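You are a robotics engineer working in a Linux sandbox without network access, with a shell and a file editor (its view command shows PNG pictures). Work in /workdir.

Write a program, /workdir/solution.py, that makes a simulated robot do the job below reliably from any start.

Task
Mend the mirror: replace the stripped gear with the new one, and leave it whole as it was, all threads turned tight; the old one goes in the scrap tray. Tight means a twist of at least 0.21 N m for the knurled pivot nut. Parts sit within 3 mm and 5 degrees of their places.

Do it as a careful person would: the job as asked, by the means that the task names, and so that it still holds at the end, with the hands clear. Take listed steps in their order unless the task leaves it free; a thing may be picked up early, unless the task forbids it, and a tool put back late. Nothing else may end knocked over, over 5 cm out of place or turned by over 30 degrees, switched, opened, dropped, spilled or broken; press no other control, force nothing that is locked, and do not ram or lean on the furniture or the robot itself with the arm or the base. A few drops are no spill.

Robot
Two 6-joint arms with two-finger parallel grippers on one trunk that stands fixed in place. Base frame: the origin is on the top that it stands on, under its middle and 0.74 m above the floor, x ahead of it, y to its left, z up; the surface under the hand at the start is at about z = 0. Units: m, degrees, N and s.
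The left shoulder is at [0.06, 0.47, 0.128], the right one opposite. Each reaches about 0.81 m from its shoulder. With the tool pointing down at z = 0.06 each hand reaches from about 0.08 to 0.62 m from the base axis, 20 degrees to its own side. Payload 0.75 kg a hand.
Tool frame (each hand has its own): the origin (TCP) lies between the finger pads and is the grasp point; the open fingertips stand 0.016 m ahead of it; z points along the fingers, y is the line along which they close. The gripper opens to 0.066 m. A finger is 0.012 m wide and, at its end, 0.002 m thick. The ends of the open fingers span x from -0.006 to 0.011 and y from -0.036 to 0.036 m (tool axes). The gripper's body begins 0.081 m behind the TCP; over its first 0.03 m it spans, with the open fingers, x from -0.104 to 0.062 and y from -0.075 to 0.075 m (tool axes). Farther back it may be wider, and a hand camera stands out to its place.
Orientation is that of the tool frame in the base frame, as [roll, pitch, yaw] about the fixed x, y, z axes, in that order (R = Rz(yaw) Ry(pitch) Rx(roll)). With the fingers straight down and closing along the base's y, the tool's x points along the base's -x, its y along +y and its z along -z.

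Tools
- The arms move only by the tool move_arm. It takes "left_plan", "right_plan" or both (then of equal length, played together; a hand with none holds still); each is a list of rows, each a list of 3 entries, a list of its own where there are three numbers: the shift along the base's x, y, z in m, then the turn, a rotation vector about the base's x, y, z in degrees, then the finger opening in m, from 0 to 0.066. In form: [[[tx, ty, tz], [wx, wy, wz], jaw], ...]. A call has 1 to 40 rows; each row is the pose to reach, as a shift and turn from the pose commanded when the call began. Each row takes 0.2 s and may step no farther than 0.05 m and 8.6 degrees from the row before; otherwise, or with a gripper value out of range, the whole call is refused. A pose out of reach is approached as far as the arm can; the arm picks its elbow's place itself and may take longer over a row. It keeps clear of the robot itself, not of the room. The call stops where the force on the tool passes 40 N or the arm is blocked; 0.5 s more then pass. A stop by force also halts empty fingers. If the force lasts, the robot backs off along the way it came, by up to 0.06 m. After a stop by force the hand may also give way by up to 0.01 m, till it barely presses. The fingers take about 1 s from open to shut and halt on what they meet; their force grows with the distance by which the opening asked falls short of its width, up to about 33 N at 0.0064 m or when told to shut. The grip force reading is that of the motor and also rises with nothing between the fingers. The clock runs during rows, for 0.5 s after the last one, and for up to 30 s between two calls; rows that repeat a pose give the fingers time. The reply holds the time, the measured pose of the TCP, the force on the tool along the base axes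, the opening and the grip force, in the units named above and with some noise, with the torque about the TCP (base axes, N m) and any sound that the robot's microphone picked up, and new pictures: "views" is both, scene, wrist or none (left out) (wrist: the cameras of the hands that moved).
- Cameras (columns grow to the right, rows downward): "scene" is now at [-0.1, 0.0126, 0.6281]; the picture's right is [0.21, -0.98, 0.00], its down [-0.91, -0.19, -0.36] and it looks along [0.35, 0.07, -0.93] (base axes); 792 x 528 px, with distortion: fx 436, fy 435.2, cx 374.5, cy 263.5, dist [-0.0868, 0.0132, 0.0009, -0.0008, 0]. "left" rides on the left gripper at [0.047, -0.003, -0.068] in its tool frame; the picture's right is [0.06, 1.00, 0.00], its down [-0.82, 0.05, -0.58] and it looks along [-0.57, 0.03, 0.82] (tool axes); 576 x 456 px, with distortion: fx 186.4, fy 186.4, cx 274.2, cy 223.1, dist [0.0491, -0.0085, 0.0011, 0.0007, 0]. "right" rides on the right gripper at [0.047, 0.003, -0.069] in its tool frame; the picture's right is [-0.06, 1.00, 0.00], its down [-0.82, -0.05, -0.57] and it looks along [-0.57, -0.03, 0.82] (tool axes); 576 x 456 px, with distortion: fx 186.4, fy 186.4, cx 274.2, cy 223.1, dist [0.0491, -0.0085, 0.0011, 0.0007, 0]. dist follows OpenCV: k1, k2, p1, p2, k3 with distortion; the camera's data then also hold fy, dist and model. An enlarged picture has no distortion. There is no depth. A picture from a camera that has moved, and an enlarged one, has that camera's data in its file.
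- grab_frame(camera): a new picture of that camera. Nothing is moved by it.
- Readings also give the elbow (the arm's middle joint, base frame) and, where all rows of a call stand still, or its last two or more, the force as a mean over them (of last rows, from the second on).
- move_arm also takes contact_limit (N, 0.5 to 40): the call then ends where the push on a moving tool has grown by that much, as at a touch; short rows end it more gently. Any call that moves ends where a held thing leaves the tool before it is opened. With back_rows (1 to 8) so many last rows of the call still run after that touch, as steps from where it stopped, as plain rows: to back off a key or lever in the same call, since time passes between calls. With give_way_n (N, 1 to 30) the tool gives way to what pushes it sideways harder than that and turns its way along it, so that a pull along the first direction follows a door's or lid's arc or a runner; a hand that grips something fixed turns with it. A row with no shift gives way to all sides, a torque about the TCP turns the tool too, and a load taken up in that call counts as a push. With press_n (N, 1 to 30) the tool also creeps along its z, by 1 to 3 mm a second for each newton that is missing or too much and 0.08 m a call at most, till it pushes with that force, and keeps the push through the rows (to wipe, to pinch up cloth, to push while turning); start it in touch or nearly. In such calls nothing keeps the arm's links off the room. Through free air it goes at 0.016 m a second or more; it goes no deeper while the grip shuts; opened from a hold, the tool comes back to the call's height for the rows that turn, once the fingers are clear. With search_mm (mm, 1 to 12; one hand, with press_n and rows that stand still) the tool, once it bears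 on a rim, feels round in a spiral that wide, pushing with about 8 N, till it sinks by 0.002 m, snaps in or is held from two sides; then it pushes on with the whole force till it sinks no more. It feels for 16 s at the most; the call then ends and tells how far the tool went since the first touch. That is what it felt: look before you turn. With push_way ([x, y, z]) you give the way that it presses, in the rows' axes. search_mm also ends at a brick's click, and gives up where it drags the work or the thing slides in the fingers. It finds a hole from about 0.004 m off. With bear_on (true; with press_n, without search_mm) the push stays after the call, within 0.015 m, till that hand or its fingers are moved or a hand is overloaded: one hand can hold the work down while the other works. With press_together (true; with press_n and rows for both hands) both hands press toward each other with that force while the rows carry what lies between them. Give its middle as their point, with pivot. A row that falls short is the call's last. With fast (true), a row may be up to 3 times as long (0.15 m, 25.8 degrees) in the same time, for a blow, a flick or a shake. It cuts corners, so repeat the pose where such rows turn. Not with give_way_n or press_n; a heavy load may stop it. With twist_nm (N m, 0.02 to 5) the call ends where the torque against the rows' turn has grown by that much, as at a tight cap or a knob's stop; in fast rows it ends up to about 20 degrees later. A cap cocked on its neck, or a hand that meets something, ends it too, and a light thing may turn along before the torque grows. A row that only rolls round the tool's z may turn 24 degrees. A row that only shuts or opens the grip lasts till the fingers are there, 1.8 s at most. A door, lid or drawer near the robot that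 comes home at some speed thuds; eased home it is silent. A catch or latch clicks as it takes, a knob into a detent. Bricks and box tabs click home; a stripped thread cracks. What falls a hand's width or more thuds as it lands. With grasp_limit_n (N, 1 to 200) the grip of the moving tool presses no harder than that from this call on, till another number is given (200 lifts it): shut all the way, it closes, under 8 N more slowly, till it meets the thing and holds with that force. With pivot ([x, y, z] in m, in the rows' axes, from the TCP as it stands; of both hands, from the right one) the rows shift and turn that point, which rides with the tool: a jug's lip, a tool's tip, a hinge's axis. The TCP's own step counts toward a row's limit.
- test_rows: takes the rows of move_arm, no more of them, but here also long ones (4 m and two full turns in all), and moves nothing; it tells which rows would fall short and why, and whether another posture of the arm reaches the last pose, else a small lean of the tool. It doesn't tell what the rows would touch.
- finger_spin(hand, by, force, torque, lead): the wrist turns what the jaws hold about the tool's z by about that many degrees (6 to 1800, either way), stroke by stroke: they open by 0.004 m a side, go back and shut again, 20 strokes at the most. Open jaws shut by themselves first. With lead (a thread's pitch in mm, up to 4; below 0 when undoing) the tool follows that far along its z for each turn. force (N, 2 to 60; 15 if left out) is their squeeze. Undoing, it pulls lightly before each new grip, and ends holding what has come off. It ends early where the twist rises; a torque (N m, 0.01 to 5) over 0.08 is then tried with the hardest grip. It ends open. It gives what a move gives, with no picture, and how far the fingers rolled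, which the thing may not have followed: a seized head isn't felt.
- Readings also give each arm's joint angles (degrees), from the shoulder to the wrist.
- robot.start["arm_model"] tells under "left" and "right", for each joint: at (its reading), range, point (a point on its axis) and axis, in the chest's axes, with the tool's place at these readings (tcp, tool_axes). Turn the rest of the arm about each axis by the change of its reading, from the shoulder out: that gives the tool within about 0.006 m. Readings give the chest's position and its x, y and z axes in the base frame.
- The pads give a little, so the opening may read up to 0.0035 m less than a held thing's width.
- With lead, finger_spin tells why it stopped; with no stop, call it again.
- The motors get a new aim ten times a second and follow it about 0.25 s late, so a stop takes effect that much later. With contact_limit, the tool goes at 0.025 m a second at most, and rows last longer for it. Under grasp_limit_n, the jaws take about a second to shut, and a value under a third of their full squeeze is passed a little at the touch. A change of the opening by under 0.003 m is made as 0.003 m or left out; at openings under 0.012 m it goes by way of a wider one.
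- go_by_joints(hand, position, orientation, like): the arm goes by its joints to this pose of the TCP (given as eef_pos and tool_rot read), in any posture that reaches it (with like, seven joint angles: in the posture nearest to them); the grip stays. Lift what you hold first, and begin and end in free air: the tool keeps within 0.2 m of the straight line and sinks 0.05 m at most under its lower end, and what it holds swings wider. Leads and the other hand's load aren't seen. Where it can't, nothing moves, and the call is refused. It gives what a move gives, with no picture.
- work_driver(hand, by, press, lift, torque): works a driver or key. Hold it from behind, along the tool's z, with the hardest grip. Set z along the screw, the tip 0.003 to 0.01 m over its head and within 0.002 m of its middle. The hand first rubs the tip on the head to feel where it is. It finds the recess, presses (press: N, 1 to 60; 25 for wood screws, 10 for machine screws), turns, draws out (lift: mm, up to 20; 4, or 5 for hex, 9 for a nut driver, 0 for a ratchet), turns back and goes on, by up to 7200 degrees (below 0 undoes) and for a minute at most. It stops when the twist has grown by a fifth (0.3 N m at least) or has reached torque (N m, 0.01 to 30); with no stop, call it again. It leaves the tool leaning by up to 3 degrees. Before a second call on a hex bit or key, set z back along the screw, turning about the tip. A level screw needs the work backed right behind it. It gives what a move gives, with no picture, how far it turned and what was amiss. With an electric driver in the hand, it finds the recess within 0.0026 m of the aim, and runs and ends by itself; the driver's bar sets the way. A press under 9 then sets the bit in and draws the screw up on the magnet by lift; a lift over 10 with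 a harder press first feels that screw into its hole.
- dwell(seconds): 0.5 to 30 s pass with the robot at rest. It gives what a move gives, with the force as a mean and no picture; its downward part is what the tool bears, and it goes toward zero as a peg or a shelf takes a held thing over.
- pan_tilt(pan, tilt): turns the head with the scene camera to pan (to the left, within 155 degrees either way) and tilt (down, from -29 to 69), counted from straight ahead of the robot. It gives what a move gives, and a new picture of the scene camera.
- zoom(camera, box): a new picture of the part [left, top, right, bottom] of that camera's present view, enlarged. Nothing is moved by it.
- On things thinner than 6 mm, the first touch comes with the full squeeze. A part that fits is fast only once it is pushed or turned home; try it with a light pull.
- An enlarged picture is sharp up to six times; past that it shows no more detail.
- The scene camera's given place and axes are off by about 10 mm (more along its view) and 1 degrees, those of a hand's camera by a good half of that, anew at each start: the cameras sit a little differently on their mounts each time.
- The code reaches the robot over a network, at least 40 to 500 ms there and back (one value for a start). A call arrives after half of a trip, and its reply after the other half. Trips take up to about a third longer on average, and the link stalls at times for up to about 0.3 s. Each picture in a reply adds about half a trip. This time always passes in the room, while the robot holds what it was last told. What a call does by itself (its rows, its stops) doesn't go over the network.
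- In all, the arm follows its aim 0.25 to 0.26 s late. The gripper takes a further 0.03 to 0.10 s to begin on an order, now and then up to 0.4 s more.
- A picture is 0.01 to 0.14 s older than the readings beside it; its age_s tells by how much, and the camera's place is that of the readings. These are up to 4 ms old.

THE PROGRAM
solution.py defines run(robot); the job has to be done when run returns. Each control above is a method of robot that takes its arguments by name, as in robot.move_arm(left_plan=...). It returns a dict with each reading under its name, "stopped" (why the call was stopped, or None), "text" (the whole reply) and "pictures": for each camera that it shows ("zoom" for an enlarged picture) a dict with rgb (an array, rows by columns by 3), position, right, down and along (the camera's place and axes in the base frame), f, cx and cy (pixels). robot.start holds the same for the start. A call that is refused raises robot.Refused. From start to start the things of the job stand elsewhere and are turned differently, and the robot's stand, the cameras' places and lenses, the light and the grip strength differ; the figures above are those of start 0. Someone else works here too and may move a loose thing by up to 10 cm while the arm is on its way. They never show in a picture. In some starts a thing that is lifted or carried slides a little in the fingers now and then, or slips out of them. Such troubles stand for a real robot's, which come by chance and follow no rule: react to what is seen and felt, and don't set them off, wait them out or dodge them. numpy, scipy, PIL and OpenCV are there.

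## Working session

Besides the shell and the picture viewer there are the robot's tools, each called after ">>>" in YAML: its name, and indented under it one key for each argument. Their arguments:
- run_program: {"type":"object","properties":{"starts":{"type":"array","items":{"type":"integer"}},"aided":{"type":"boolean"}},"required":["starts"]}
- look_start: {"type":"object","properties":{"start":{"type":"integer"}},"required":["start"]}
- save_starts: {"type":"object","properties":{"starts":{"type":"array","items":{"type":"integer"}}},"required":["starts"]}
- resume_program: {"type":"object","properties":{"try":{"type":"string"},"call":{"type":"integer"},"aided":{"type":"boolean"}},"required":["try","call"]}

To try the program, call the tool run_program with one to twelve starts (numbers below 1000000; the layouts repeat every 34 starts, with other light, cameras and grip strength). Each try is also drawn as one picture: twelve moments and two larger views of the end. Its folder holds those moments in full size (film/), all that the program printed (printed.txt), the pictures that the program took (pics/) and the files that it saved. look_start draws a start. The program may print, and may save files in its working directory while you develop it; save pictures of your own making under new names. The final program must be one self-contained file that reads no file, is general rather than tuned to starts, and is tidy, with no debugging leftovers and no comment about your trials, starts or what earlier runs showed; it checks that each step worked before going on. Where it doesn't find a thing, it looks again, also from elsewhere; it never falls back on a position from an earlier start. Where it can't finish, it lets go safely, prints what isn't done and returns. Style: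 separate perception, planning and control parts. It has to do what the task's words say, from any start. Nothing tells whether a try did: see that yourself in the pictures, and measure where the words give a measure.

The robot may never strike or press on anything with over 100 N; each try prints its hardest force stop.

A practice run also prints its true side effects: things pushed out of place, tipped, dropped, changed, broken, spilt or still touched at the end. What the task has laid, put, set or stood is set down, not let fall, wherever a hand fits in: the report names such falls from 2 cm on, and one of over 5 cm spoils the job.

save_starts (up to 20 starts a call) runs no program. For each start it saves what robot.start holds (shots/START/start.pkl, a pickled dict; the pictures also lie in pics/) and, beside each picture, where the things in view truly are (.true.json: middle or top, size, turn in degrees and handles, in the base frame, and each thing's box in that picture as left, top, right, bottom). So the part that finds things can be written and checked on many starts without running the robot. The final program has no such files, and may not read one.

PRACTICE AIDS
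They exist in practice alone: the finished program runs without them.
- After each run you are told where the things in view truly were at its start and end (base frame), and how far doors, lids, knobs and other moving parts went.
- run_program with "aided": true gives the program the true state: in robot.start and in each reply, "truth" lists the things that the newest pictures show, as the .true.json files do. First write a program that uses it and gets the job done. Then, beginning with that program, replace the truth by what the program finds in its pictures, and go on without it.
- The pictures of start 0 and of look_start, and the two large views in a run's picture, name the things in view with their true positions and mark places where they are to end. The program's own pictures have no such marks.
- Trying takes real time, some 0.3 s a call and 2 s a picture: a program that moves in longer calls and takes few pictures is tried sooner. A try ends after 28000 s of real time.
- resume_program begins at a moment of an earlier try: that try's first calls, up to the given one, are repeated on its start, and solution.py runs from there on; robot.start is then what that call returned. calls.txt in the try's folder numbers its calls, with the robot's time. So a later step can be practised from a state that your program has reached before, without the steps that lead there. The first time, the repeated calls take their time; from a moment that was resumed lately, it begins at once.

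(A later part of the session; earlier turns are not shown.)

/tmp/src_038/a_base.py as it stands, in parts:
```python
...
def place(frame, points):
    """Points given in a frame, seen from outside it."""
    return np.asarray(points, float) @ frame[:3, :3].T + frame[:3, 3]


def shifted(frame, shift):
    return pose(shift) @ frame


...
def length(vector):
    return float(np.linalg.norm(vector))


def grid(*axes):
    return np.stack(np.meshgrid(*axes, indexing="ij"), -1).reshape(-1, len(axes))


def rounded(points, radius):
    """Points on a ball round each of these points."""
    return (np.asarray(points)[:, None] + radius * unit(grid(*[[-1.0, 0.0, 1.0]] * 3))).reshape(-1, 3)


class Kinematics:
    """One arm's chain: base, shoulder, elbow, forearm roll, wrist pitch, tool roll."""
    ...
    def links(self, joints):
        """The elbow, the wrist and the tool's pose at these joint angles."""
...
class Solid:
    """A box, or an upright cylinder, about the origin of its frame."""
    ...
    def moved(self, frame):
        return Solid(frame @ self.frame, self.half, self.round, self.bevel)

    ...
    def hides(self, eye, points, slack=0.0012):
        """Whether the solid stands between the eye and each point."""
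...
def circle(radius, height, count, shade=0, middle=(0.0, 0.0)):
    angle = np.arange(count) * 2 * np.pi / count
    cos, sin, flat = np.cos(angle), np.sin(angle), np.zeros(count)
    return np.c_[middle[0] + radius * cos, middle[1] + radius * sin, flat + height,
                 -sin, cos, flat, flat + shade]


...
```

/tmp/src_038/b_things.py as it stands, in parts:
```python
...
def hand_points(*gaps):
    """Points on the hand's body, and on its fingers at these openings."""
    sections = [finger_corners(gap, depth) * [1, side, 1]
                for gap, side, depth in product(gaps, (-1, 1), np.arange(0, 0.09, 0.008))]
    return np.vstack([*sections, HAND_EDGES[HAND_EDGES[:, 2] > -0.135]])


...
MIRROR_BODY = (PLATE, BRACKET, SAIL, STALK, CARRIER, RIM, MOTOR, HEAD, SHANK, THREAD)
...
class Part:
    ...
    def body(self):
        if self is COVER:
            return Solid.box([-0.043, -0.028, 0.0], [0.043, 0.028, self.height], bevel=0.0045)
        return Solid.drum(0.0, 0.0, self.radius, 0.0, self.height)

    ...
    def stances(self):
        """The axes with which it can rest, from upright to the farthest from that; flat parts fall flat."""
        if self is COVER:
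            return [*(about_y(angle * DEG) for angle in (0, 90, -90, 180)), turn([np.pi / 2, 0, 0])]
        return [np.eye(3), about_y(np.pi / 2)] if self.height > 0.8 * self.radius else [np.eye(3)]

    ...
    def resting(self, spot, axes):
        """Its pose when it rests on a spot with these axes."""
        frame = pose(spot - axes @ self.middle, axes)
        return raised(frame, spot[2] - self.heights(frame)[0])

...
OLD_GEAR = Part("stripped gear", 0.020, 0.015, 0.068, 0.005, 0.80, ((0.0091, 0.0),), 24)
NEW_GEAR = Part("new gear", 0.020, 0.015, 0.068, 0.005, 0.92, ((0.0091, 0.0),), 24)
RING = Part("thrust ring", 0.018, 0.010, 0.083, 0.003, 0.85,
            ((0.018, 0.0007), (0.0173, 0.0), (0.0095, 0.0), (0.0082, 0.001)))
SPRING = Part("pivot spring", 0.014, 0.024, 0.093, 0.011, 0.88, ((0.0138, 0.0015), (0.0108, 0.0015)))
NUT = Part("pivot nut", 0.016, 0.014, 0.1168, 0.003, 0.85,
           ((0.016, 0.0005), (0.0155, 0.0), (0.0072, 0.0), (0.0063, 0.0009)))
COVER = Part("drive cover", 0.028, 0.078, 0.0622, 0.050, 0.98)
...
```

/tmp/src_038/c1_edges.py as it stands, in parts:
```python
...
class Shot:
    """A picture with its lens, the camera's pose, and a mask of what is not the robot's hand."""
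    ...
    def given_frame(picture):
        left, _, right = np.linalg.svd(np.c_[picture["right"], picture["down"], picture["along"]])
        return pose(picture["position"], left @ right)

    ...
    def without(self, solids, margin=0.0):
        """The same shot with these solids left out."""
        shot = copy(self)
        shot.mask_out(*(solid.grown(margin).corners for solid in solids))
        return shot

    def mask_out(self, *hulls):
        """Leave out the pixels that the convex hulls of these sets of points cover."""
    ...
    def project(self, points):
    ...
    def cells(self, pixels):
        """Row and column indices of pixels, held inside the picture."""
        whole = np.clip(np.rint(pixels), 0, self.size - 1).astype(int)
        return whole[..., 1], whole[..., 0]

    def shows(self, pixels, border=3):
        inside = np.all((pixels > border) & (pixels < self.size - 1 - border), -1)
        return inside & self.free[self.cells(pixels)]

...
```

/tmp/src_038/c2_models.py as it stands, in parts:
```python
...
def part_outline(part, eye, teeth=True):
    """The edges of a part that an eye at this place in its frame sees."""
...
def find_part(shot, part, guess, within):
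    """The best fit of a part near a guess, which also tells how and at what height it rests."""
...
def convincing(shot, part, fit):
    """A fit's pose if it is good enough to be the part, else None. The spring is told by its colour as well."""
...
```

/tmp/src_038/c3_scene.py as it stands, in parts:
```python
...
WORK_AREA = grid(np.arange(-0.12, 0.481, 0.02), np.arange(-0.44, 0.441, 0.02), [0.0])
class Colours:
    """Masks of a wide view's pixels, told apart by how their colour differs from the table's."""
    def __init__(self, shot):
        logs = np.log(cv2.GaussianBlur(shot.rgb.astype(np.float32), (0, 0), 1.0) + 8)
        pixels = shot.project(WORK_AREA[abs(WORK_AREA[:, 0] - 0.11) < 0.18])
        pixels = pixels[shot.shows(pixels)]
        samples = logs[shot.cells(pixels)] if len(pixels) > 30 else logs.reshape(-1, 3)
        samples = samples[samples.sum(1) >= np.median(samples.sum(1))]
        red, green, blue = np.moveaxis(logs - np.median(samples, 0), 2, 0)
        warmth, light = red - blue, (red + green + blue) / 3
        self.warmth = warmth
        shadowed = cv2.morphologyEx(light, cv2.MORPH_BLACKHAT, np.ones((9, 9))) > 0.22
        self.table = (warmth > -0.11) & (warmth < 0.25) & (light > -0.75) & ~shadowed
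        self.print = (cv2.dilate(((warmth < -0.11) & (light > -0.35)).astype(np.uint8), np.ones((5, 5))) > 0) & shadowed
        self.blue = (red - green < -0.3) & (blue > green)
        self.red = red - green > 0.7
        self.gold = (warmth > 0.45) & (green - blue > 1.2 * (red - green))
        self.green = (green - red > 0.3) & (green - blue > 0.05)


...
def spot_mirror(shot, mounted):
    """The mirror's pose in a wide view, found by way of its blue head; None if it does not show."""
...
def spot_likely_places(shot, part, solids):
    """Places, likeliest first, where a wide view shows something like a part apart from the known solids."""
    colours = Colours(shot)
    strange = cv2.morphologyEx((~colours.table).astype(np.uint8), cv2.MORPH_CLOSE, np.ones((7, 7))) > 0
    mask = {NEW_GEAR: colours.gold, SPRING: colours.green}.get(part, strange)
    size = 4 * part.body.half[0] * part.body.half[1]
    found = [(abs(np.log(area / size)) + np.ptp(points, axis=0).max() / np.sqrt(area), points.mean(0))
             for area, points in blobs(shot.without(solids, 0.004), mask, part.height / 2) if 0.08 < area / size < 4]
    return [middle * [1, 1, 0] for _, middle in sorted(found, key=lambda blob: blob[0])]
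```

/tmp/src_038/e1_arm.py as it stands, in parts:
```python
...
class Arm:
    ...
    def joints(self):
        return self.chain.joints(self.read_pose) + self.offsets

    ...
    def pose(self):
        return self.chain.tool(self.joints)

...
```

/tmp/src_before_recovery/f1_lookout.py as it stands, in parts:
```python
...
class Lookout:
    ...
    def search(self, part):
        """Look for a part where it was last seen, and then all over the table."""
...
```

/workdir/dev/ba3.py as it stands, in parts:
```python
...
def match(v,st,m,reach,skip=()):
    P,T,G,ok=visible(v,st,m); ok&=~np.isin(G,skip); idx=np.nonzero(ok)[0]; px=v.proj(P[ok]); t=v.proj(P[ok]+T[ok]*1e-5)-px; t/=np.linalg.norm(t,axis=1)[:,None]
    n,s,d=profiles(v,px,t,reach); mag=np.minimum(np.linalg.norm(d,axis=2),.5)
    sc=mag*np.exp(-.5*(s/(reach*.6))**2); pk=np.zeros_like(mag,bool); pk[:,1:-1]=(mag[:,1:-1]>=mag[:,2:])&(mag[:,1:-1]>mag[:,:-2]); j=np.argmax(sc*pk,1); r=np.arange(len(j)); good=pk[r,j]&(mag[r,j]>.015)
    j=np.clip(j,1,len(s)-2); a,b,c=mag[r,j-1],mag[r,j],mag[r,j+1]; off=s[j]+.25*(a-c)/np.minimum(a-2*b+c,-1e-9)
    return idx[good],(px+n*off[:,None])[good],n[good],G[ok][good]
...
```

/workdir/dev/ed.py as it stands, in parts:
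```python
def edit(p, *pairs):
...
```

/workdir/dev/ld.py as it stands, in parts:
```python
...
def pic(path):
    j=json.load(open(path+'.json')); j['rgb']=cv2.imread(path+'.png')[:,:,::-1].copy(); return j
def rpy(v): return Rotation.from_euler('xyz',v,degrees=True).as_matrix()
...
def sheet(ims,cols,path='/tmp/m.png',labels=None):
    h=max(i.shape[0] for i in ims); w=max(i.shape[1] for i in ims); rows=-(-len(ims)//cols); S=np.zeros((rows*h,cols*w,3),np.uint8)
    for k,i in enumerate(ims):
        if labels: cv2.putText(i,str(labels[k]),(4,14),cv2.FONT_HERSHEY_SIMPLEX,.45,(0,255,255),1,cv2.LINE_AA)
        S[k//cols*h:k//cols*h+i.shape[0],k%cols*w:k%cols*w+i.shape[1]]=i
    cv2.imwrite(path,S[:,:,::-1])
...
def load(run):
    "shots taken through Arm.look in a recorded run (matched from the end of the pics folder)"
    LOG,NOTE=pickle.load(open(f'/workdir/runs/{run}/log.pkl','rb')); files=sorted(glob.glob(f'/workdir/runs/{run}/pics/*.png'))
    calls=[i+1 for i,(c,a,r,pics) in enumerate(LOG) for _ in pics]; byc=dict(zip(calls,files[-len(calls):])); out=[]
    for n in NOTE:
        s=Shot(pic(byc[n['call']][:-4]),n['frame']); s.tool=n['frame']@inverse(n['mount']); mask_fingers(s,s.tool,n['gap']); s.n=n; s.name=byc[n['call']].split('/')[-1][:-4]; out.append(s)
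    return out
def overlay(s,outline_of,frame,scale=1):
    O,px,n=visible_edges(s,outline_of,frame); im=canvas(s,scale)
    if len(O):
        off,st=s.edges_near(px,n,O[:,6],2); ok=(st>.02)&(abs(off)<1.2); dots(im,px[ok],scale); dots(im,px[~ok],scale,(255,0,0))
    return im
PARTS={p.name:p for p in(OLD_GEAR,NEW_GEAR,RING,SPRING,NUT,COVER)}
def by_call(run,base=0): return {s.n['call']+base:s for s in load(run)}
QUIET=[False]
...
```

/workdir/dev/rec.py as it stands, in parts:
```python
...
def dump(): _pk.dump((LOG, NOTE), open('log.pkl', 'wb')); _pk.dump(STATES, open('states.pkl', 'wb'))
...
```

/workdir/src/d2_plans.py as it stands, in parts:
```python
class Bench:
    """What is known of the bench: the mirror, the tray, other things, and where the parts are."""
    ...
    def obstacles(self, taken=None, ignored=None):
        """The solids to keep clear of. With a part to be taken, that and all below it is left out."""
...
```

View /workdir/runs/041_start27/film.png

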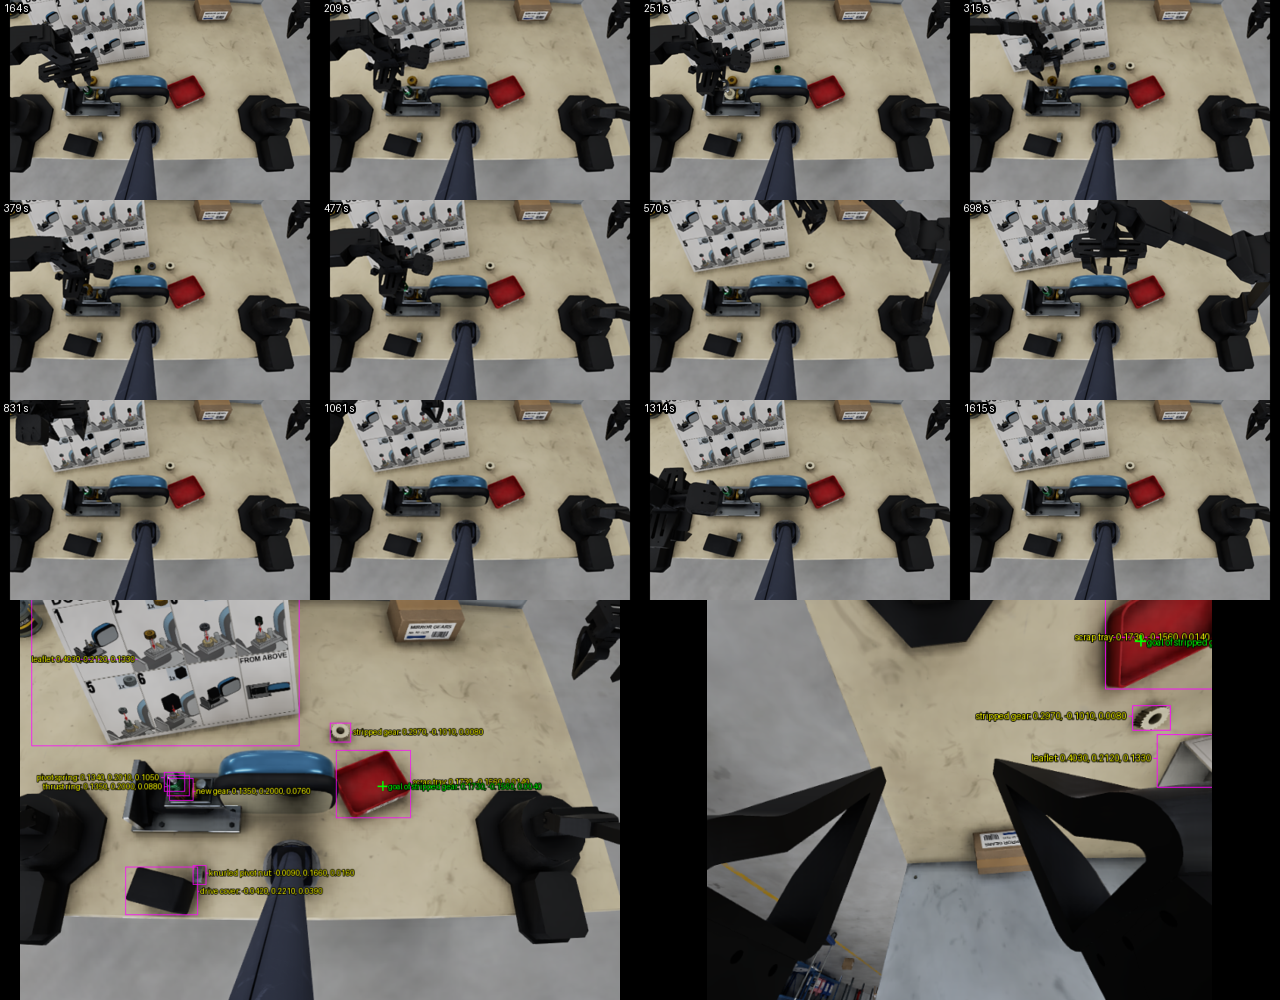

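```bash
cd /workdir && awk '/^\[455\]/,0' runs/041_start27/notes.txt | grep -vE "feel|spot tray" | cut -c1-135 | head -48; cat dev/t_recog.py; cat dev/t_pics.py
```

```text
[455] search pivot nut 0.28/153 [ 0.  0. -0.] deg [ 4.2  6.4 -0.6] mm [-0.032   0.1683  0.    ]
[455] search pivot nut 0.69/112 [ 0.  -0.  86.7] deg [27.  -3.9 -0. ] mm [-0.032   0.1683  0.    ]
[457] find drive cover 0.00/0 [0. 0. 0.] deg [-0.  0.  0.] mm
[457] TROUBLE the drive cover is not where it was
[462] search drive cover 0.00/0 [0. 0. 0.] deg [0. 0. 0.] mm [-0.0009  0.2197  0.    ]
[462] search drive cover 0.00/0 [0. 0. 0.] deg [0. 0. 0.] mm [-0.0009  0.2197  0.    ]
[462] search drive cover 0.00/0 [0. 0. 0.] deg [0. 0. 0.] mm [-0.0009  0.2197  0.    ]
[462] search drive cover 0.00/0 [0. 0. 0.] deg [0. 0. 0.] mm [-0.0009  0.2197  0.    ]
[462] search drive cover 0.00/0 [0. 0. 0.] deg [0. 0. 0.] mm [-0.0009  0.2197  0.    ]
[464] search drive cover 0.00/0 [0. 0. 0.] deg [0. 0. 0.] mm [ 0.1637 -0.1379  0.004 ]
[464] search drive cover 0.00/0 [0. 0. 0.] deg [0. 0. 0.] mm [ 0.1637 -0.1379  0.004 ]
[464] search drive cover 0.00/0 [0. 0. 0.] deg [0. 0. 0.] mm [ 0.1637 -0.1379  0.004 ]
[464] search drive cover 0.00/0 [0. 0. 0.] deg [0. 0. 0.] mm [ 0.1637 -0.1379  0.004 ]
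[464] search drive cover 0.00/0 [0. 0. 0.] deg [0. 0. 0.] mm [ 0.1637 -0.1379  0.004 ]
[465] search drive cover 0.24/192 [0. 0. 0.] deg [ 21.3 -27.2   6.5] mm [ 0.0671 -0.3345  0.    ]
[465] search drive cover 0.24/192 [ -0.   0. 180.] deg [100.2 -27.7   5.6] mm [ 0.0671 -0.3345  0.    ]
[465] search drive cover 0.24/192 [-0. -0. -0.] deg [ 22.2 -27.7   5.7] mm [ 0.0671 -0.3345  0.    ]
[465] search drive cover 0.21/192 [180.    0.2  -0. ] deg [  4.4 -26.3 -69.8] mm [ 0.0671 -0.3345  0.    ]
[465] search drive cover 0.16/192 [167.2  66.7  -0. ] deg [ 22.7 -85.8  -2.8] mm [ 0.0671 -0.3345  0.    ]
[468] search drive cover 0.00/0 [0. 0. 0.] deg [0. 0. 0.] mm [ 0.1885 -0.1103  0.004 ]
[468] search drive cover 0.00/0 [0. 0. 0.] deg [0. 0. 0.] mm [ 0.1885 -0.1103  0.004 ]
[468] search drive cover 0.00/0 [0. 0. 0.] deg [0. 0. 0.] mm [ 0.1885 -0.1103  0.004 ]
[468] search drive cover 0.00/0 [0. 0. 0.] deg [0. 0. 0.] mm [ 0.1885 -0.1103  0.004 ]
[468] search drive cover 0.11/133 [180.    2.9   0. ] deg [  0.1 -79.5   0.1] mm [ 0.1885 -0.1103  0.004 ]
[469] search drive cover 0.47/149 [-0.   0.  93.7] deg [ 27.5 -25.7   9. ] mm [ 0.5684 -0.3106  0.    ]
[469] search drive cover 0.39/147 [ 0.  -0.  89.4] deg [ 69.8 -71.9  -0.2] mm [ 0.5684 -0.3106  0.    ]
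[469] search drive cover 0.41/150 [ -0.   -0.  -90.3] deg [ -6.6 -74.6  -1.6] mm [ 0.5684 -0.3106  0.    ]
[469] search drive cover 0.49/149 [123.1 131.3  -0. ] deg [ 27.5 -25.7 -69.1] mm [ 0.5684 -0.3106  0.    ]
[469] search drive cover 0.00/0 [0. 0. 0.] deg [0. 0. 0.] mm [ 0.5684 -0.3106  0.    ]
[470] search drive cover 0.00/0 [0. 0. 0.] deg [0. 0. 0.] mm [-0.107   0.0145  0.    ]
[470] search drive cover 0.00/0 [0. 0. 0.] deg [0. 0. 0.] mm [-0.107   0.0145  0.    ]
[470] search drive cover 0.00/0 [0. 0. 0.] deg [0. 0. 0.] mm [-0.107   0.0145  0.    ]
[470] search drive cover 0.00/0 [0. 0. 0.] deg [0. 0. 0.] mm [-0.107   0.0145  0.    ]
[470] search drive cover 0.00/0 [0. 0. 0.] deg [0. 0. 0.] mm [-0.107   0.0145  0.    ]
[473] search drive cover 0.46/192 [-0.   0.  91.1] deg [31.9 -3.  -3.1] mm [ 0.5763 -0.3545  0.    ]
[473] search drive cover 0.36/192 [  0.   -0.  102.1] deg [ 66.7 -27.6  -4.8] mm [ 0.5763 -0.3545  0.    ]
[473] search drive cover 0.35/192 [ -0.   -0.  -77.9] deg [-11.6 -27.   -4.5] mm [ 0.5763 -0.3545  0.    ]
[473] search drive cover 0.48/192 [-125.8 -128.8   -0. ] deg [ 32.7  -5.4 -82. ] mm [ 0.5763 -0.3545  0.    ]
[473] search drive cover 0.00/0 [0. 0. 0.] deg [0. 0. 0.] mm [ 0.5763 -0.3545  0.    ]
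[474] search drive cover 0.00/0 [0. 0. 0.] deg [0. 0. 0.] mm [ 0.1893 -0.0971  0.004 ]
[474] search drive cover 0.00/0 [0. 0. 0.] deg [0. 0. 0.] mm [ 0.1893 -0.0971  0.004 ]
[474] search drive cover 0.00/0 [0. 0. 0.] deg [0. 0. 0.] mm [ 0.1893 -0.0971  0.004 ]
[474] search drive cover 0.00/0 [0. 0. 0.] deg [0. 0. 0.] mm [ 0.1893 -0.0971  0.004 ]
[474] search drive cover 0.00/0 [0. 0. 0.] deg [0. 0. 0.] mm [ 0.1893 -0.0971  0.004 ]
[477] search drive cover 0.00/0 [0. 0. 0.] deg [0. 0. 0.] mm [-0.065   0.2392  0.    ]
[477] search drive cover 0.00/0 [0. 0. 0.] deg [0. 0. 0.] mm [-0.065   0.2392  0.    ]
[477] search drive cover 0.00/0 [0. 0. 0.] deg [0. 0. 0.] mm [-0.065   0.2392  0.    ]
[477] search drive cover 0.55/124 [-140.5 -112.5   -0. ] deg [ 24.8 -20.6 -80.6] mm [-0.065   0.2392  0.    ]
"""t_recog.py PART RUN:calls ... : run recognise on recorded hand shots (spot from the run's 'search' note or lying pose)"""
from ld import *
import re
part={'cover':COVER,'spring':SPRING,'nut':NUT}[sys.argv[1]]; ims=[]; labels=[]
for a in sys.argv[2:]:
    run,calls=a.split(':'); S=by_call(run); T=open(f'/workdir/runs/{run}/notes.txt').read()
    for c in map(int,calls.split(',')):
        if c not in S: print(c,'no shot'); continue
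        s=S[c]; m=re.search(r'\[%d\] search .*\[([^\]]*)\]\n'%c,T)
        spot=np.array(list(map(float,m[1].split()))) if m else place(s.n['lying'][part.name],part.middle)*[1,1,0]
        t0=time.time(); print(run,c,end=''); f=recognise(s,part,spot,.025)
        if f is None: print(' None'); im=canvas(s)
        else: print(' ->',plumb_axis(f),place(f,part.middle).round(3),'z',f[:3,2].round(2),'%.1fs'%(time.time()-t0)); im=overlay(s,lambda e:part_outline(part,e),f)
        if f is not None: dots(im,s.project(place(f,[[0,0,0]])),col=(255,255,0),r=4)
        ims.append(cv2.resize(im,None,fx=.7,fy=.7,interpolation=cv2.INTER_AREA)); labels.append('%s %d'%(run[-7:],c))
sheet(ims,4,labels=labels)
from ld import *
ims=[];labels=[]
for a in sys.argv[1:]:
    run,calls=a.split(':'); S=by_call(run)
    for c in map(int,calls.split(',')):
        if c in S: ims.append(cv2.resize(canvas(S[c]),None,fx=.7,fy=.7,interpolation=cv2.INTER_AREA)); labels.append('%s %d'%(run[-7:],c))
sheet(ims,4,labels=labels)
```

```bash
cd /workdir && cat > /tmp/v.py <<'EOF'
import sys; sys.path.insert(0,'/workdir/dev')
from ld import *
LOG,NOTE=pickle.load(open('runs/041_start27/log.pkl','rb')); files=sorted(glob.glob('runs/041_start27/pics/*.png'))
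calls=[i+1+44 for i,(c,a,r,pics) in enumerate(LOG) for _ in pics]; byc=dict(zip(calls,files[-len(calls):]))
want=[324,383,398,455,457]+[c for c in sorted(byc) if 457<c<470][:7]
ims=[cv2.resize((255*(cv2.imread(byc[c])[:,:,::-1]/255.)**.7).astype(np.uint8),(320,250)) for c in want]
sheet(ims,4,labels=[f'{c} {byc[c][-12:-4]}' for c in want])
EOF
python /tmp/v.py
```

```text
(no output)
```

View /tmp/m.png

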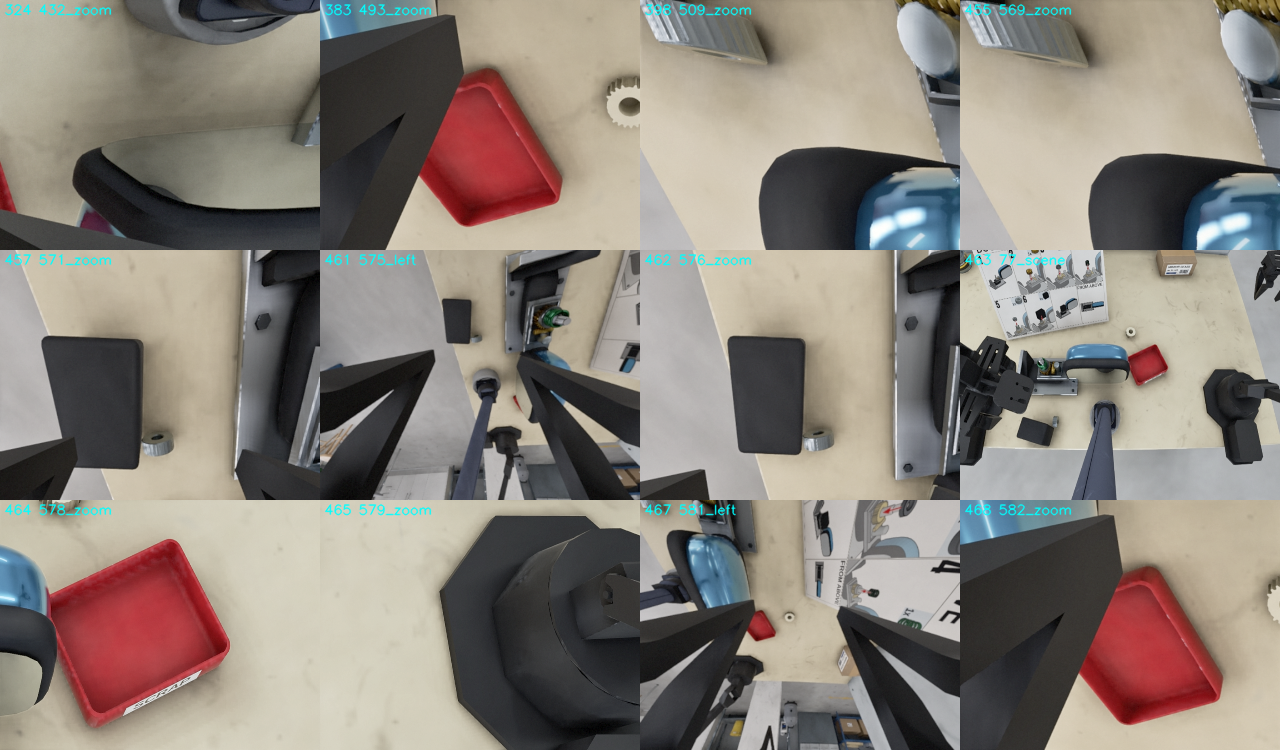

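```bash
cd /workdir && cat > dev/t_recall.py <<'EOF'
"""recall of spot_likely_places on recorded head views (each parked part in turn taken as unknown)"""
from ld import *
import os
QUIET[0]=True
def cases():
    out=[]
    for d in sorted(glob.glob('/workdir/runs/03[0-9]_*')):
        if not os.path.exists(d+'/states.pkl'): continue
        LOG,NOTE=pickle.load(open(d+'/log.pkl','rb')); S={c:pickle.loads(s) for c,s in pickle.load(open(d+'/states.pkl','rb')).items()}
        files=sorted(glob.glob(d+'/pics/*.png')); calls=[i+1 for i,(c,a,r,pics) in enumerate(LOG) for _ in pics]; byc=dict(zip(calls,files[-len(calls):]))
        heads=[i+1 for i,l in enumerate(LOG) if l[0]=='pan_tilt']; c0=[c for c in S if S[c]['index']==5]
        if not c0 or not heads: continue
        st=S[c0[0]]; later=[h for h in heads if h>c0[0]]
        if not later: continue
        first=Shot(pic(byc[heads[0]][:-4])); m=spot_mirror(first,[OLD_GEAR,RING,SPRING,NUT,COVER])
        if m is None: continue
        shift=np.r_[(st['mirror']-m)[:2,3],-m[2,3]]; r={}
        for l in LOG[:later[0]]: r.update(l[2])
        hulls=[]
        for k,name in enumerate(('left','right')):
            ch=Kinematics(1-2*k); j=ch.joints(pose(r[name+'_eef_pos'],rpy(r[name+'_tool_rot'])))+st['hands'][k]['offsets']; e,w,t=ch.links(j); sp=[ch.shoulder,e,w,place(t,[0,0,-.12])]
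            hulls+=[rounded(x,.06) for x in zip(sp,sp[1:])]+[rounded(place(t,hand_points(.05)),.012)]
        out.append(dict(run=d.split('/')[-1],file=byc[later[0]][:-4],shift=shift,st=st,hulls=hulls))
    return out
if not os.path.exists('/tmp/recall.pkl'): pickle.dump(cases(),open('/tmp/recall.pkl','wb'))
C=pickle.load(open('/tmp/recall.pkl','rb'))
def setup(c):
    p=pic(c['file']); s=Shot(p,shifted(Shot.given_frame(p),c['shift'])); s.mask_out(*c['hulls']); st=c['st']; b=Bench(); b.mirror,b.tray=st['mirror'],st['tray']
    b.clutter=[Solid(*x) for x in st['clutter']]; b.mounted=[]; b.lying={PARTS[n]:f for n,f in st['lying'].items()}
    return s,b
if __name__=='__main__':
    res={}
    for c in C:
        s,b=setup(c)
        for part,f in b.lying.items():
            px=s.project(place(f,part.points))
            if s.without([x.moved(b.mirror) for x in MIRROR_BODY]).shows(px).mean()<.8: continue
            spots=spot_likely_places(s,part,b.obstacles(ignored=part)); d=[length((q-f[:3,3])[:2]) for q in spots]
            rank=next((i for i,x in enumerate(d) if x<.025),None); res.setdefault(part.name,[]).append((c['run'],rank,min(d,default=1)))
    for n,v in res.items():
        print(n,len(v),'rank0',sum(r==0 for _,r,_ in v),'top5',sum(r is not None and r<5 for _,r,_ in v),'missed',[(a[:3]+a[9:],r,round(d,3)) for a,r,d in v if r is None or r>=5][:12])
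EOF
time python dev/t_recall.py
```

```text
new gear 47 rank0 45 top5 45 missed [('03077', None, 1), ('037130', None, 1)]
drive cover 36 rank0 12 top5 36 missed []
pivot nut 62 rank0 60 top5 60 missed [('03327', None, 0.395), ('03927', None, 0.394)]
thrust ring 52 rank0 48 top5 48 missed [('03280', None, 0.343), ('03462', None, 0.373), ('037130', None, 0.398), ('03796', None, 0.399)]
pivot spring 40 rank0 40 top5 40 missed []
real	1m49.207s
user	1m41.159s
sys	0m7.274s
```

```bash
cd /workdir && cat > /tmp/v.py <<'EOF'
import sys; sys.path.insert(0,'/workdir/dev')
from t_recall import *
out=[]
for c in C:
    s,b=setup(c)
    if COVER not in b.lying: continue
    logs=np.log(cv2.GaussianBlur(s.rgb.astype(np.float32),(0,0),1.0)+8); px=s.project(WORK_AREA[abs(WORK_AREA[:,0]-.11)<.18]); px=px[s.shows(px)]; sm=logs[s.cells(px)]; sm=sm[sm.sum(1)>=np.median(sm.sum(1))]; light=(logs-np.median(sm,0)).mean(2)
    row=[]
    for part in (COVER,RING,NUT):
        if part not in b.lying: row+=[np.nan]*2; continue
        pts=place(b.lying[part],np.r_[grid(np.linspace(-.03,.03,5),np.linspace(-.02,.02,5),[.078])] if part is COVER else circle(.013,part.height,12)[:,:3]); px=s.project(pts); ok=s.without([x.moved(b.mirror) for x in MIRROR_BODY]).shows(px)
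        row+=list(np.percentile(light[s.cells(px[ok])],[50,90])) if ok.mean()>.8 else [np.nan]*2
    px=s.project(grid(np.linspace(-.25,-.16,4),[-.3,-.2,.2,.3],[0.])); ok=s.shows(px); row.append(np.median(light[s.cells(px[ok])]) if ok.any() else np.nan)
    out.append(row)
out=np.array(out); print('cover med,p90 | ring | nut | floor'); print(np.nanpercentile(out,[0,10,50,90,100],axis=0).round(2))
EOF
python /tmp/v.py
```

```text
cover med,p90 | ring | nut | floor
[[-1.9  -1.85 -1.7  -1.35 -1.14 -0.94 -0.2 ]
 [-1.78 -1.66 -1.21 -1.06 -0.95 -0.77 -0.15]
 [-1.66 -1.59 -1.05 -0.68 -0.7  -0.42 -0.07]
 [-1.52 -1.47 -0.49 -0.17 -0.36 -0.13  0.01]
 [-1.47 -0.42 -0.31 -0.06 -0.25 -0.03  0.04]]
```

```bash
cd /workdir && python - <<'EOF'
exec(open('dev/ed.py').read())
edit('src/c3_scene.py',
('''        self.gold = (warmth''','''        self.black = (light < -1.1) & ~self.red
        self.gold = (warmth'''),
('''{NEW_GEAR: colours.gold, SPRING: colours.green}''','''{COVER: colours.black, NEW_GEAR: colours.gold, SPRING: colours.green}'''))
EOF
cat > /tmp/v.py <<'EOF'
import sys; sys.path.insert(0,'/workdir/dev')
from t_recall import *
R=[]
for c in C:
    s,b=setup(c)
    if COVER not in b.lying: continue
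    f=b.lying[COVER]; vis=s.without([x.moved(b.mirror) for x in MIRROR_BODY]).shows(s.project(place(f,COVER.points))).mean()
    spots=spot_likely_places(s,COVER,b.obstacles(ignored=COVER)); d=[length((q-f[:3,3])[:2]) for q in spots]
    R.append((round(vis,1),next((i for i,x in enumerate(d) if x<.025),None),round(1e3*min(d,default=1))))
print(sorted(R,key=lambda r:r[0]))
LOG,NOTE=pickle.load(open('runs/041_start27/log.pkl','rb')); files=sorted(glob.glob('runs/041_start27/pics/*.png'))
calls=[i+1+44 for i,(c,a,r,pics) in enumerate(LOG) for _ in pics]; byc=dict(zip(calls,files[-len(calls):]))
c=[c for c in C if c['run']=='038_start27' or c['run']=='039_start27'][0]; c=dict(c,file=byc[463][:-4],hulls=[]); s,b=setup(c); b.lying={}
print([q.round(3) for q in spot_likely_places(s,COVER,b.obstacles())])
S=by_call('041_start27',44); print([q.round(3) for q in spot_likely_places(S[461],COVER,b.obstacles())])
EOF
python /tmp/v.py
```

```text
[(np.float64(0.0), None, 497), (np.float64(0.0), None, 483), (np.float64(0.0), None, 522), (np.float64(0.0), None, 471), (np.float64(0.0), None, 523), (np.float64(0.0), None, 483), (np.float64(0.0), None, 498), (np.float64(0.0), None, 574), (np.float64(0.0), None, 57), (np.float64(0.0), None, 581), (np.float64(0.0), None, 488), (np.float64(0.0), None, 501), (np.float64(0.0), None, 211), (np.float64(0.0), None, 560), (np.float64(0.0), None, 475), (np.float64(0.0), None, 490), (np.float64(0.0), None, 599), (np.float64(0.0), None, 506), (np.float64(0.0), None, 60), (np.float64(0.0), None, 561), (np.float64(0.0), None, 480), (np.float64(0.0), None, 582), (np.float64(0.0), None, 574), (np.float64(0.0), None, 56), (np.float64(0.0), None, 571), (np.float64(0.0), None, 490), (np.float64(0.0), None, 501), (np.float64(0.0), None, 477), (np.float64(0.0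), None, 561), (np.float64(0.1), None, 608), (np.float64(0.1), None, 635), (np.float64(0.1), None, 611), (np.float64(0.1), None, 46), (np.float64(0.1), None, 593), (np.float64(0.2), None, 34), (np.float64(0.2), None, 38), (np.float64(0.2), None, 46), (np.float64(0.2), None, 41), (np.float64(0.3), None, 33), (np.float64(0.3), None, 33), (np.float64(0.3), None, 31), (np.float64(0.3), None, 42), (np.float64(0.4), 0, 19), (np.float64(0.5), 0, 22), (np.float64(0.5), 0, 21), (np.float64(0.7), 0, 15), (np.float64(0.7), 0, 13), (np.float64(0.7), 0, 14), (np.float64(0.8), 0, 10), (np.float64(1.0), 0, 7), (np.float64(1.0), 0, 0), (np.float64(1.0), 0, 3), (np.float64(1.0), 0, 7), (np.float64(1.0), 0, 5), (np.float64(1.0), 0, 3), (np.float64(1.0), 0, 5), (np.float64(1.0), 0, 6), (np.float64(1.0), 0, 4), (np.float64(1.0), 0, 6), (np.float64(1.0), 0, 5), (np.float64(1.0), 0, 4), (np.float64(1.0), 0, 4), (np.float64(1.0), 0, 9), (np.float64(1.0), 0, 4), (np.float64(1.0), 0, 3), (np.float64(1.0), 0, 1), (np.float64(1.0), 0, 6), (np.float64(1.0), 0, 6), (np.float64(1.0), 0, 2), (np.float64(1.0), 0, 0), (np.float64(1.0), 0, 2), (np.float64(1.0), 0, 5), (np.float64(1.0), 0, 2), (np.float64(1.0), 0, 19), (np.float64(1.0), 0, 5), (np.float64(1.0), 0, 19), (np.float64(1.0), 0, 22), (np.float64(1.0), 0, 20), (np.float64(1.0), 0, 5), (np.float64(1.0), 0, 2), (np.float64(1.0), 0, 3), (np.float64(1.0), 0, 6), (np.float64(1.0), 0, 2), (np.float64(1.0), 0, 8)]
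[array([-0.04 ,  0.237,  0.   ]), array([-0.148, -0.003,  0.   ]), array([0.164, 0.418, 0.   ]), array([ 0.053, -0.331,  0.   ]), array([-0.135,  0.061,  0.   ])]
[array([-0.041,  0.228,  0.   ]), array([-0.04 , -0.225,  0.   ]), array([0.4  , 0.056, 0.   ])]
```

```bash
cd /workdir && cat dev/tip.py | head -30; python - <<'EOF'
import glob,re
for f in sorted(glob.glob('runs/0[2-4]*/notes.txt')):
    L=open(f).read().split('\n')
    for i,l in enumerate(L):
        m=re.match(r'\[(\d+)\] search pivot nut ([\d.]+)/(\d+)',l)
        if m and re.match(r'\[%s\] search pivot nut'%m[1],L[i-1]) and float(m[2])*int(m[3])/(int(m[3])+20)>.5: print(f[5:-10],m[1],m[2],m[3],l[l.rindex('['):],'|',L[i+1][:70])
EOF
```

```text
# ---------------- dev: lay parts on their sides ----------------
_mark = mark
def mark(job, tag, index=0):
    part = {'take off the thrust ring': SPRING, 'take off the pivot spring': NUT}.get(tag)
    if part and DROPS['rng'].random() < (.4 if part is SPRING else .2) and part in job.bench.lying and is_upright(job.bench.lying[part]):
        hand, b = job.fitter.hand, job.bench; TAG[0] = 'tip'; DROPS['used'].add('tip')
        try:
            job.porter.pick_up(hand, part, job.porter.choose_grasp(part, (hand, np.array([38, -38]) * DEG))[1])
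            tool = plan_releases(hand.chain, part, hand.grip, b.last_seen[part][:3, 3] * [1, 1, 0], b.obstacles(), np.array([76, -76]) * DEG)[0]
            if tool.room < .004: job.porter.park(hand, hand, UPRIGHT_ONLY)
            else: job.porter.set_down(hand, tool.tool) if not hand.travel(raised(tool.tool, .04)) else 0; b.lose(part); DROPS['last'] = part; note('TIPPED', part.name); job.locate(part)
        except Trouble as t: note('TROUBLE', 'in tip', t)
    _mark(job, tag, index)
027_start11 419 0.77 202 [ 0.2382 -0.3466  0.    ] | [419] FELL pivot nut true [-0.176 -0.024  0.013] size [0.032, 0.032, 0
027_start12 149 0.73 203 [0.2796 0.2519 0.    ] | [149] FELL pivot nut true [-0.056  0.142  0.014] size [0.032, 0.032, 0
027_start16 144 0.81 113 [ 0.2903 -0.3348  0.    ] | [144] FELL pivot nut true [-0.18  -0.077  0.013] size [0.032, 0.032, 0
038_start27 114 0.81 114 [0.1342 0.206  0.014 ] | [114] FELL pivot nut true [ 0.038 -0.146  0.015] size [0.032, 0.032, 0
038_start27 123 0.71 114 [0.1189 0.1796 0.014 ] | [123] TROUBLE no hand can get at the pivot nut
038_start27 132 0.77 114 [0.1155 0.1833 0.0139] | [132] TROUBLE no hand can get at the pivot nut
038_start27 141 0.77 114 [0.1225 0.1585 0.0138] | [141] TROUBLE no hand can get at the pivot nut
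038_start27 150 0.78 114 [0.121  0.1618 0.0141] | [150] TROUBLE no hand can get at the pivot nut
038_start27 159 0.77 114 [0.1198 0.1616 0.0138] | [159] TROUBLE no hand can get at the pivot nut
038_start27 168 0.77 114 [0.1215 0.1616 0.0139] | [168] TROUBLE no hand can get at the pivot nut
040_start27 54 0.72 92 [0.1346 0.2081 0.0139] | [55] spot tray 0.9529
040_start27 61 0.85 114 [ 0.1782 -0.1335  0.004 ] | == take off the pivot spring call 61 t 203.4
041_start27 54 0.61 113 [0.1346 0.2081 0.0143] | [55] spot tray 0.9480
041_start27 61 0.84 114 [ 0.1782 -0.1337  0.004 ] | == take off the pivot spring call 61 t 203.4
041_start27 290 0.59 113 [ 0.2066 -0.1401  0.004 ] | [291] search pivot nut 0.14/200 [ 0. -0.  0.] deg [-14.   11.4  -2.3] 
041_start27 307 0.59 113 [ 0.1858 -0.1415  0.004 ] | [310] find mirror right 0.70/318 [1.6 2.7 3.1] deg [-31.   -7.7  20. ]
041_start27 314 0.68 87 [0.1703 0.0105 0.    ] | [317] search pivot nut 0.24/203 [-0.   0.  -0.1] deg [-5.1 26.3 -1.4] 
041_start27 324 0.69 114 [0.1022 0.0052 0.    ] | [324] TROUBLE no hand can get at the pivot nut
041_start27 333 0.66 113 [ 0.1291 -0.0184  0.    ] | [334] spot tray 0.9512
041_start27 346 0.62 94 [-0.0443  0.1592  0.    ] | [347] search pivot nut 0.25/203 [-0.  0.  0.] deg [ 29.5 -26.2   8.2] 
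041_start27 348 0.75 114 [0.1028 0.0032 0.    ] | [348] TROUBLE no hand can get at the pivot nut
041_start27 358 0.60 113 [ 0.1325 -0.0136  0.    ] | [359] spot tray 0.9448
041_start27 365 0.69 75 [0.1702 0.0088 0.    ] | [368] search pivot nut 0.20/203 [0. 0. 0.] deg [ 1.1 25.3 -8.3] mm [ 0
041_start27 374 0.79 114 [0.1039 0.0051 0.    ] | [375] search pivot nut 0.31/168 [ 0.  -0.  -0.1] deg [19.7 28.9  4.6] 
041_start27 379 0.60 113 [ 0.1998 -0.2068  0.    ] | [383] search pivot nut 0.03/203 [ 0.  0. -0.] deg [ 2.6  2.1 -0.2] mm 
041_start27 383 0.87 114 [ 0.1788 -0.1325  0.004 ] | [383] TROUBLE no hand can get at the pivot nut
041_start27 388 0.61 113 [ 0.207  -0.1425  0.004 ] | [389] search pivot nut 0.17/202 [ 0. -0. -0.] deg [-14.6  13.2   4.2] 
041_start27 398 0.64 98 [-0.0354  0.1689  0.    ] | [401] search pivot nut 0.17/202 [-0.  0.  0.] deg [14.9 28.  -5.4] mm 
041_start27 406 0.59 114 [ 0.1858 -0.1414  0.004 ] | [410] search pivot nut 0.18/201 [-0.  0.  0.] deg [10.7 15.3 -8.6] mm 
041_start27 417 0.62 93 [-0.0442  0.1573  0.    ] | [418] search pivot nut 0.15/201 [ 0. -0. -0.] deg [ 24.3 -28.8   9.2] 
041_start27 419 0.74 114 [0.1026 0.0036 0.    ] | [420] search pivot nut 0.29/203 [-0. -0.  0.] deg [ 17.3 -12.8  -3.6] 
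041_start27 447 0.79 114 [0.1043 0.0055 0.    ] | [450] search pivot nut 0.18/196 [-0.  0.  0.] deg [23.5 25.1 -7.8] mm 
041_start27 450 0.59 113 [ 0.2003 -0.2066  0.    ] | [454] search pivot nut 0.03/203 [ 0.  0. -0.] deg [ 1.9  1.7 -0.1] mm 
041_start27 454 0.85 114 [ 0.1789 -0.1324  0.004 ] | [455] search pivot nut 0.28/153 [ 0.  0. -0.] deg [ 4.2  6.4 -0.6] mm 
041_start27 455 0.69 112 [-0.032   0.1683  0.    ] | [457] find drive cover 0.00/0 [0. 0. 0.] deg [-0.  0.  0.] mm
```

```bash
cd /workdir && cat > dev/t_nut.py <<'EOF'
from ld import *
import re
QUIET[0]=True
ims=[];labels=[]
for run,base,calls in (('027_start11',0,[419]),('027_start12',0,[149]),('027_start16',0,[144]),('041_start27',44,[455,398,346,457,462,324,374,383,333,290]),('038_start27',0,[114,123,141])):
    S=by_call(run,base); T=open(f'/workdir/runs/{run}/notes.txt').read()
    for c in calls:
        if c not in S: print(c,'no shot'); continue
        s=S[c]; m=re.search(r'\[%d\] search pivot .*\[([^\]]*)\]\n'%c,T); spot=np.array(list(map(float,m[1].split()))) if m else np.array([-.009,.166,0])
        fit=find_part(s,NUT,NUT.resting(spot,NUT.stances[1]),.025); f=fit.frame; C=Colours(s)
        inner=place(f,NUT.middle+grid(*[np.linspace(-.55,.55,5)]*3)*NUT.body.half); cells=s.cells(s.project(inner))
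        hid=[sol.moved(s.n['mirror']).hides(s.eye,place(f,[NUT.middle]))[0] for sol in MIRROR_BODY]
        print(run,c,'%.2f'%fit.merit,'warm',np.percentile(C.warmth[cells],[20,50,80]).round(2),'table %.2f red %.2f black %.2f'%(C.table[cells].mean(),C.red[cells].mean(),C.black[cells].mean()),'hidden',any(hid), 'ok' if convincing(s,NUT,fit) is not None else '-')
        ims.append(cv2.resize(overlay(s,lambda e:part_outline(NUT,e),f),None,fx=.55,fy=.55,interpolation=cv2.INTER_AREA)); labels.append('%s %d'%(run[-7:],c))
sheet(ims,4,labels=labels)
EOF
python dev/t_nut.py
```

```text
027_start11 419 0.70 warm [-0.22 -0.19 -0.13] table 0.10 red 0.00 black 0.00 hidden False ok
027_start12 149 0.67 warm [-0.34 -0.32 -0.24] table 0.00 red 0.00 black 0.00 hidden False ok
027_start16 144 0.67 warm [-0.3  -0.29 -0.27] table 0.00 red 0.00 black 0.00 hidden False ok
041_start27 455 0.59 warm [-0.29 -0.27 -0.07] table 0.00 red 0.00 black 0.00 hidden False ok
041_start27 398 0.53 warm [-0.32 -0.3  -0.21] table 0.00 red 0.00 black 0.00 hidden False -
041_start27 346 0.48 warm [-0.59 -0.58 -0.57] table 0.00 red 0.00 black 0.58 hidden False -
041_start27 457 0.72 warm [-0.34 -0.25 -0.02] table 0.00 red 0.00 black 0.12 hidden False ok
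041_start27 462 0.60 warm [-0.32 -0.02  0.06] table 0.00 red 0.00 black 0.00 hidden False ok
041_start27 324 0.60 warm [-0.37 -0.34 -0.29] table 0.00 red 0.00 black 1.00 hidden True ok
041_start27 374 0.63 warm [-0.33 -0.31 -0.27] table 0.00 red 0.00 black 1.00 hidden True ok
041_start27 383 0.75 warm [1.03 1.21 1.25] table 0.00 red 0.95 black 0.01 hidden False ok
041_start27 333 0.52 warm [-0.3  -0.28 -0.19] table 0.00 red 0.00 black 1.00 hidden True -
041_start27 290 0.50 warm [1.17 1.27 1.34] table 0.00 red 1.00 black 0.00 hidden False -
038_start27 114 0.69 warm [-0.16 -0.01  0.14] table 0.34 red 0.00 black 0.18 hidden True ok
038_start27 123 0.59 warm [-0.1   0.05  0.14] table 0.15 red 0.00 black 0.22 hidden True ok
038_start27 141 0.66 warm [-0.14 -0.13 -0.11] table 0.00 red 0.00 black 0.10 hidden True ok
```

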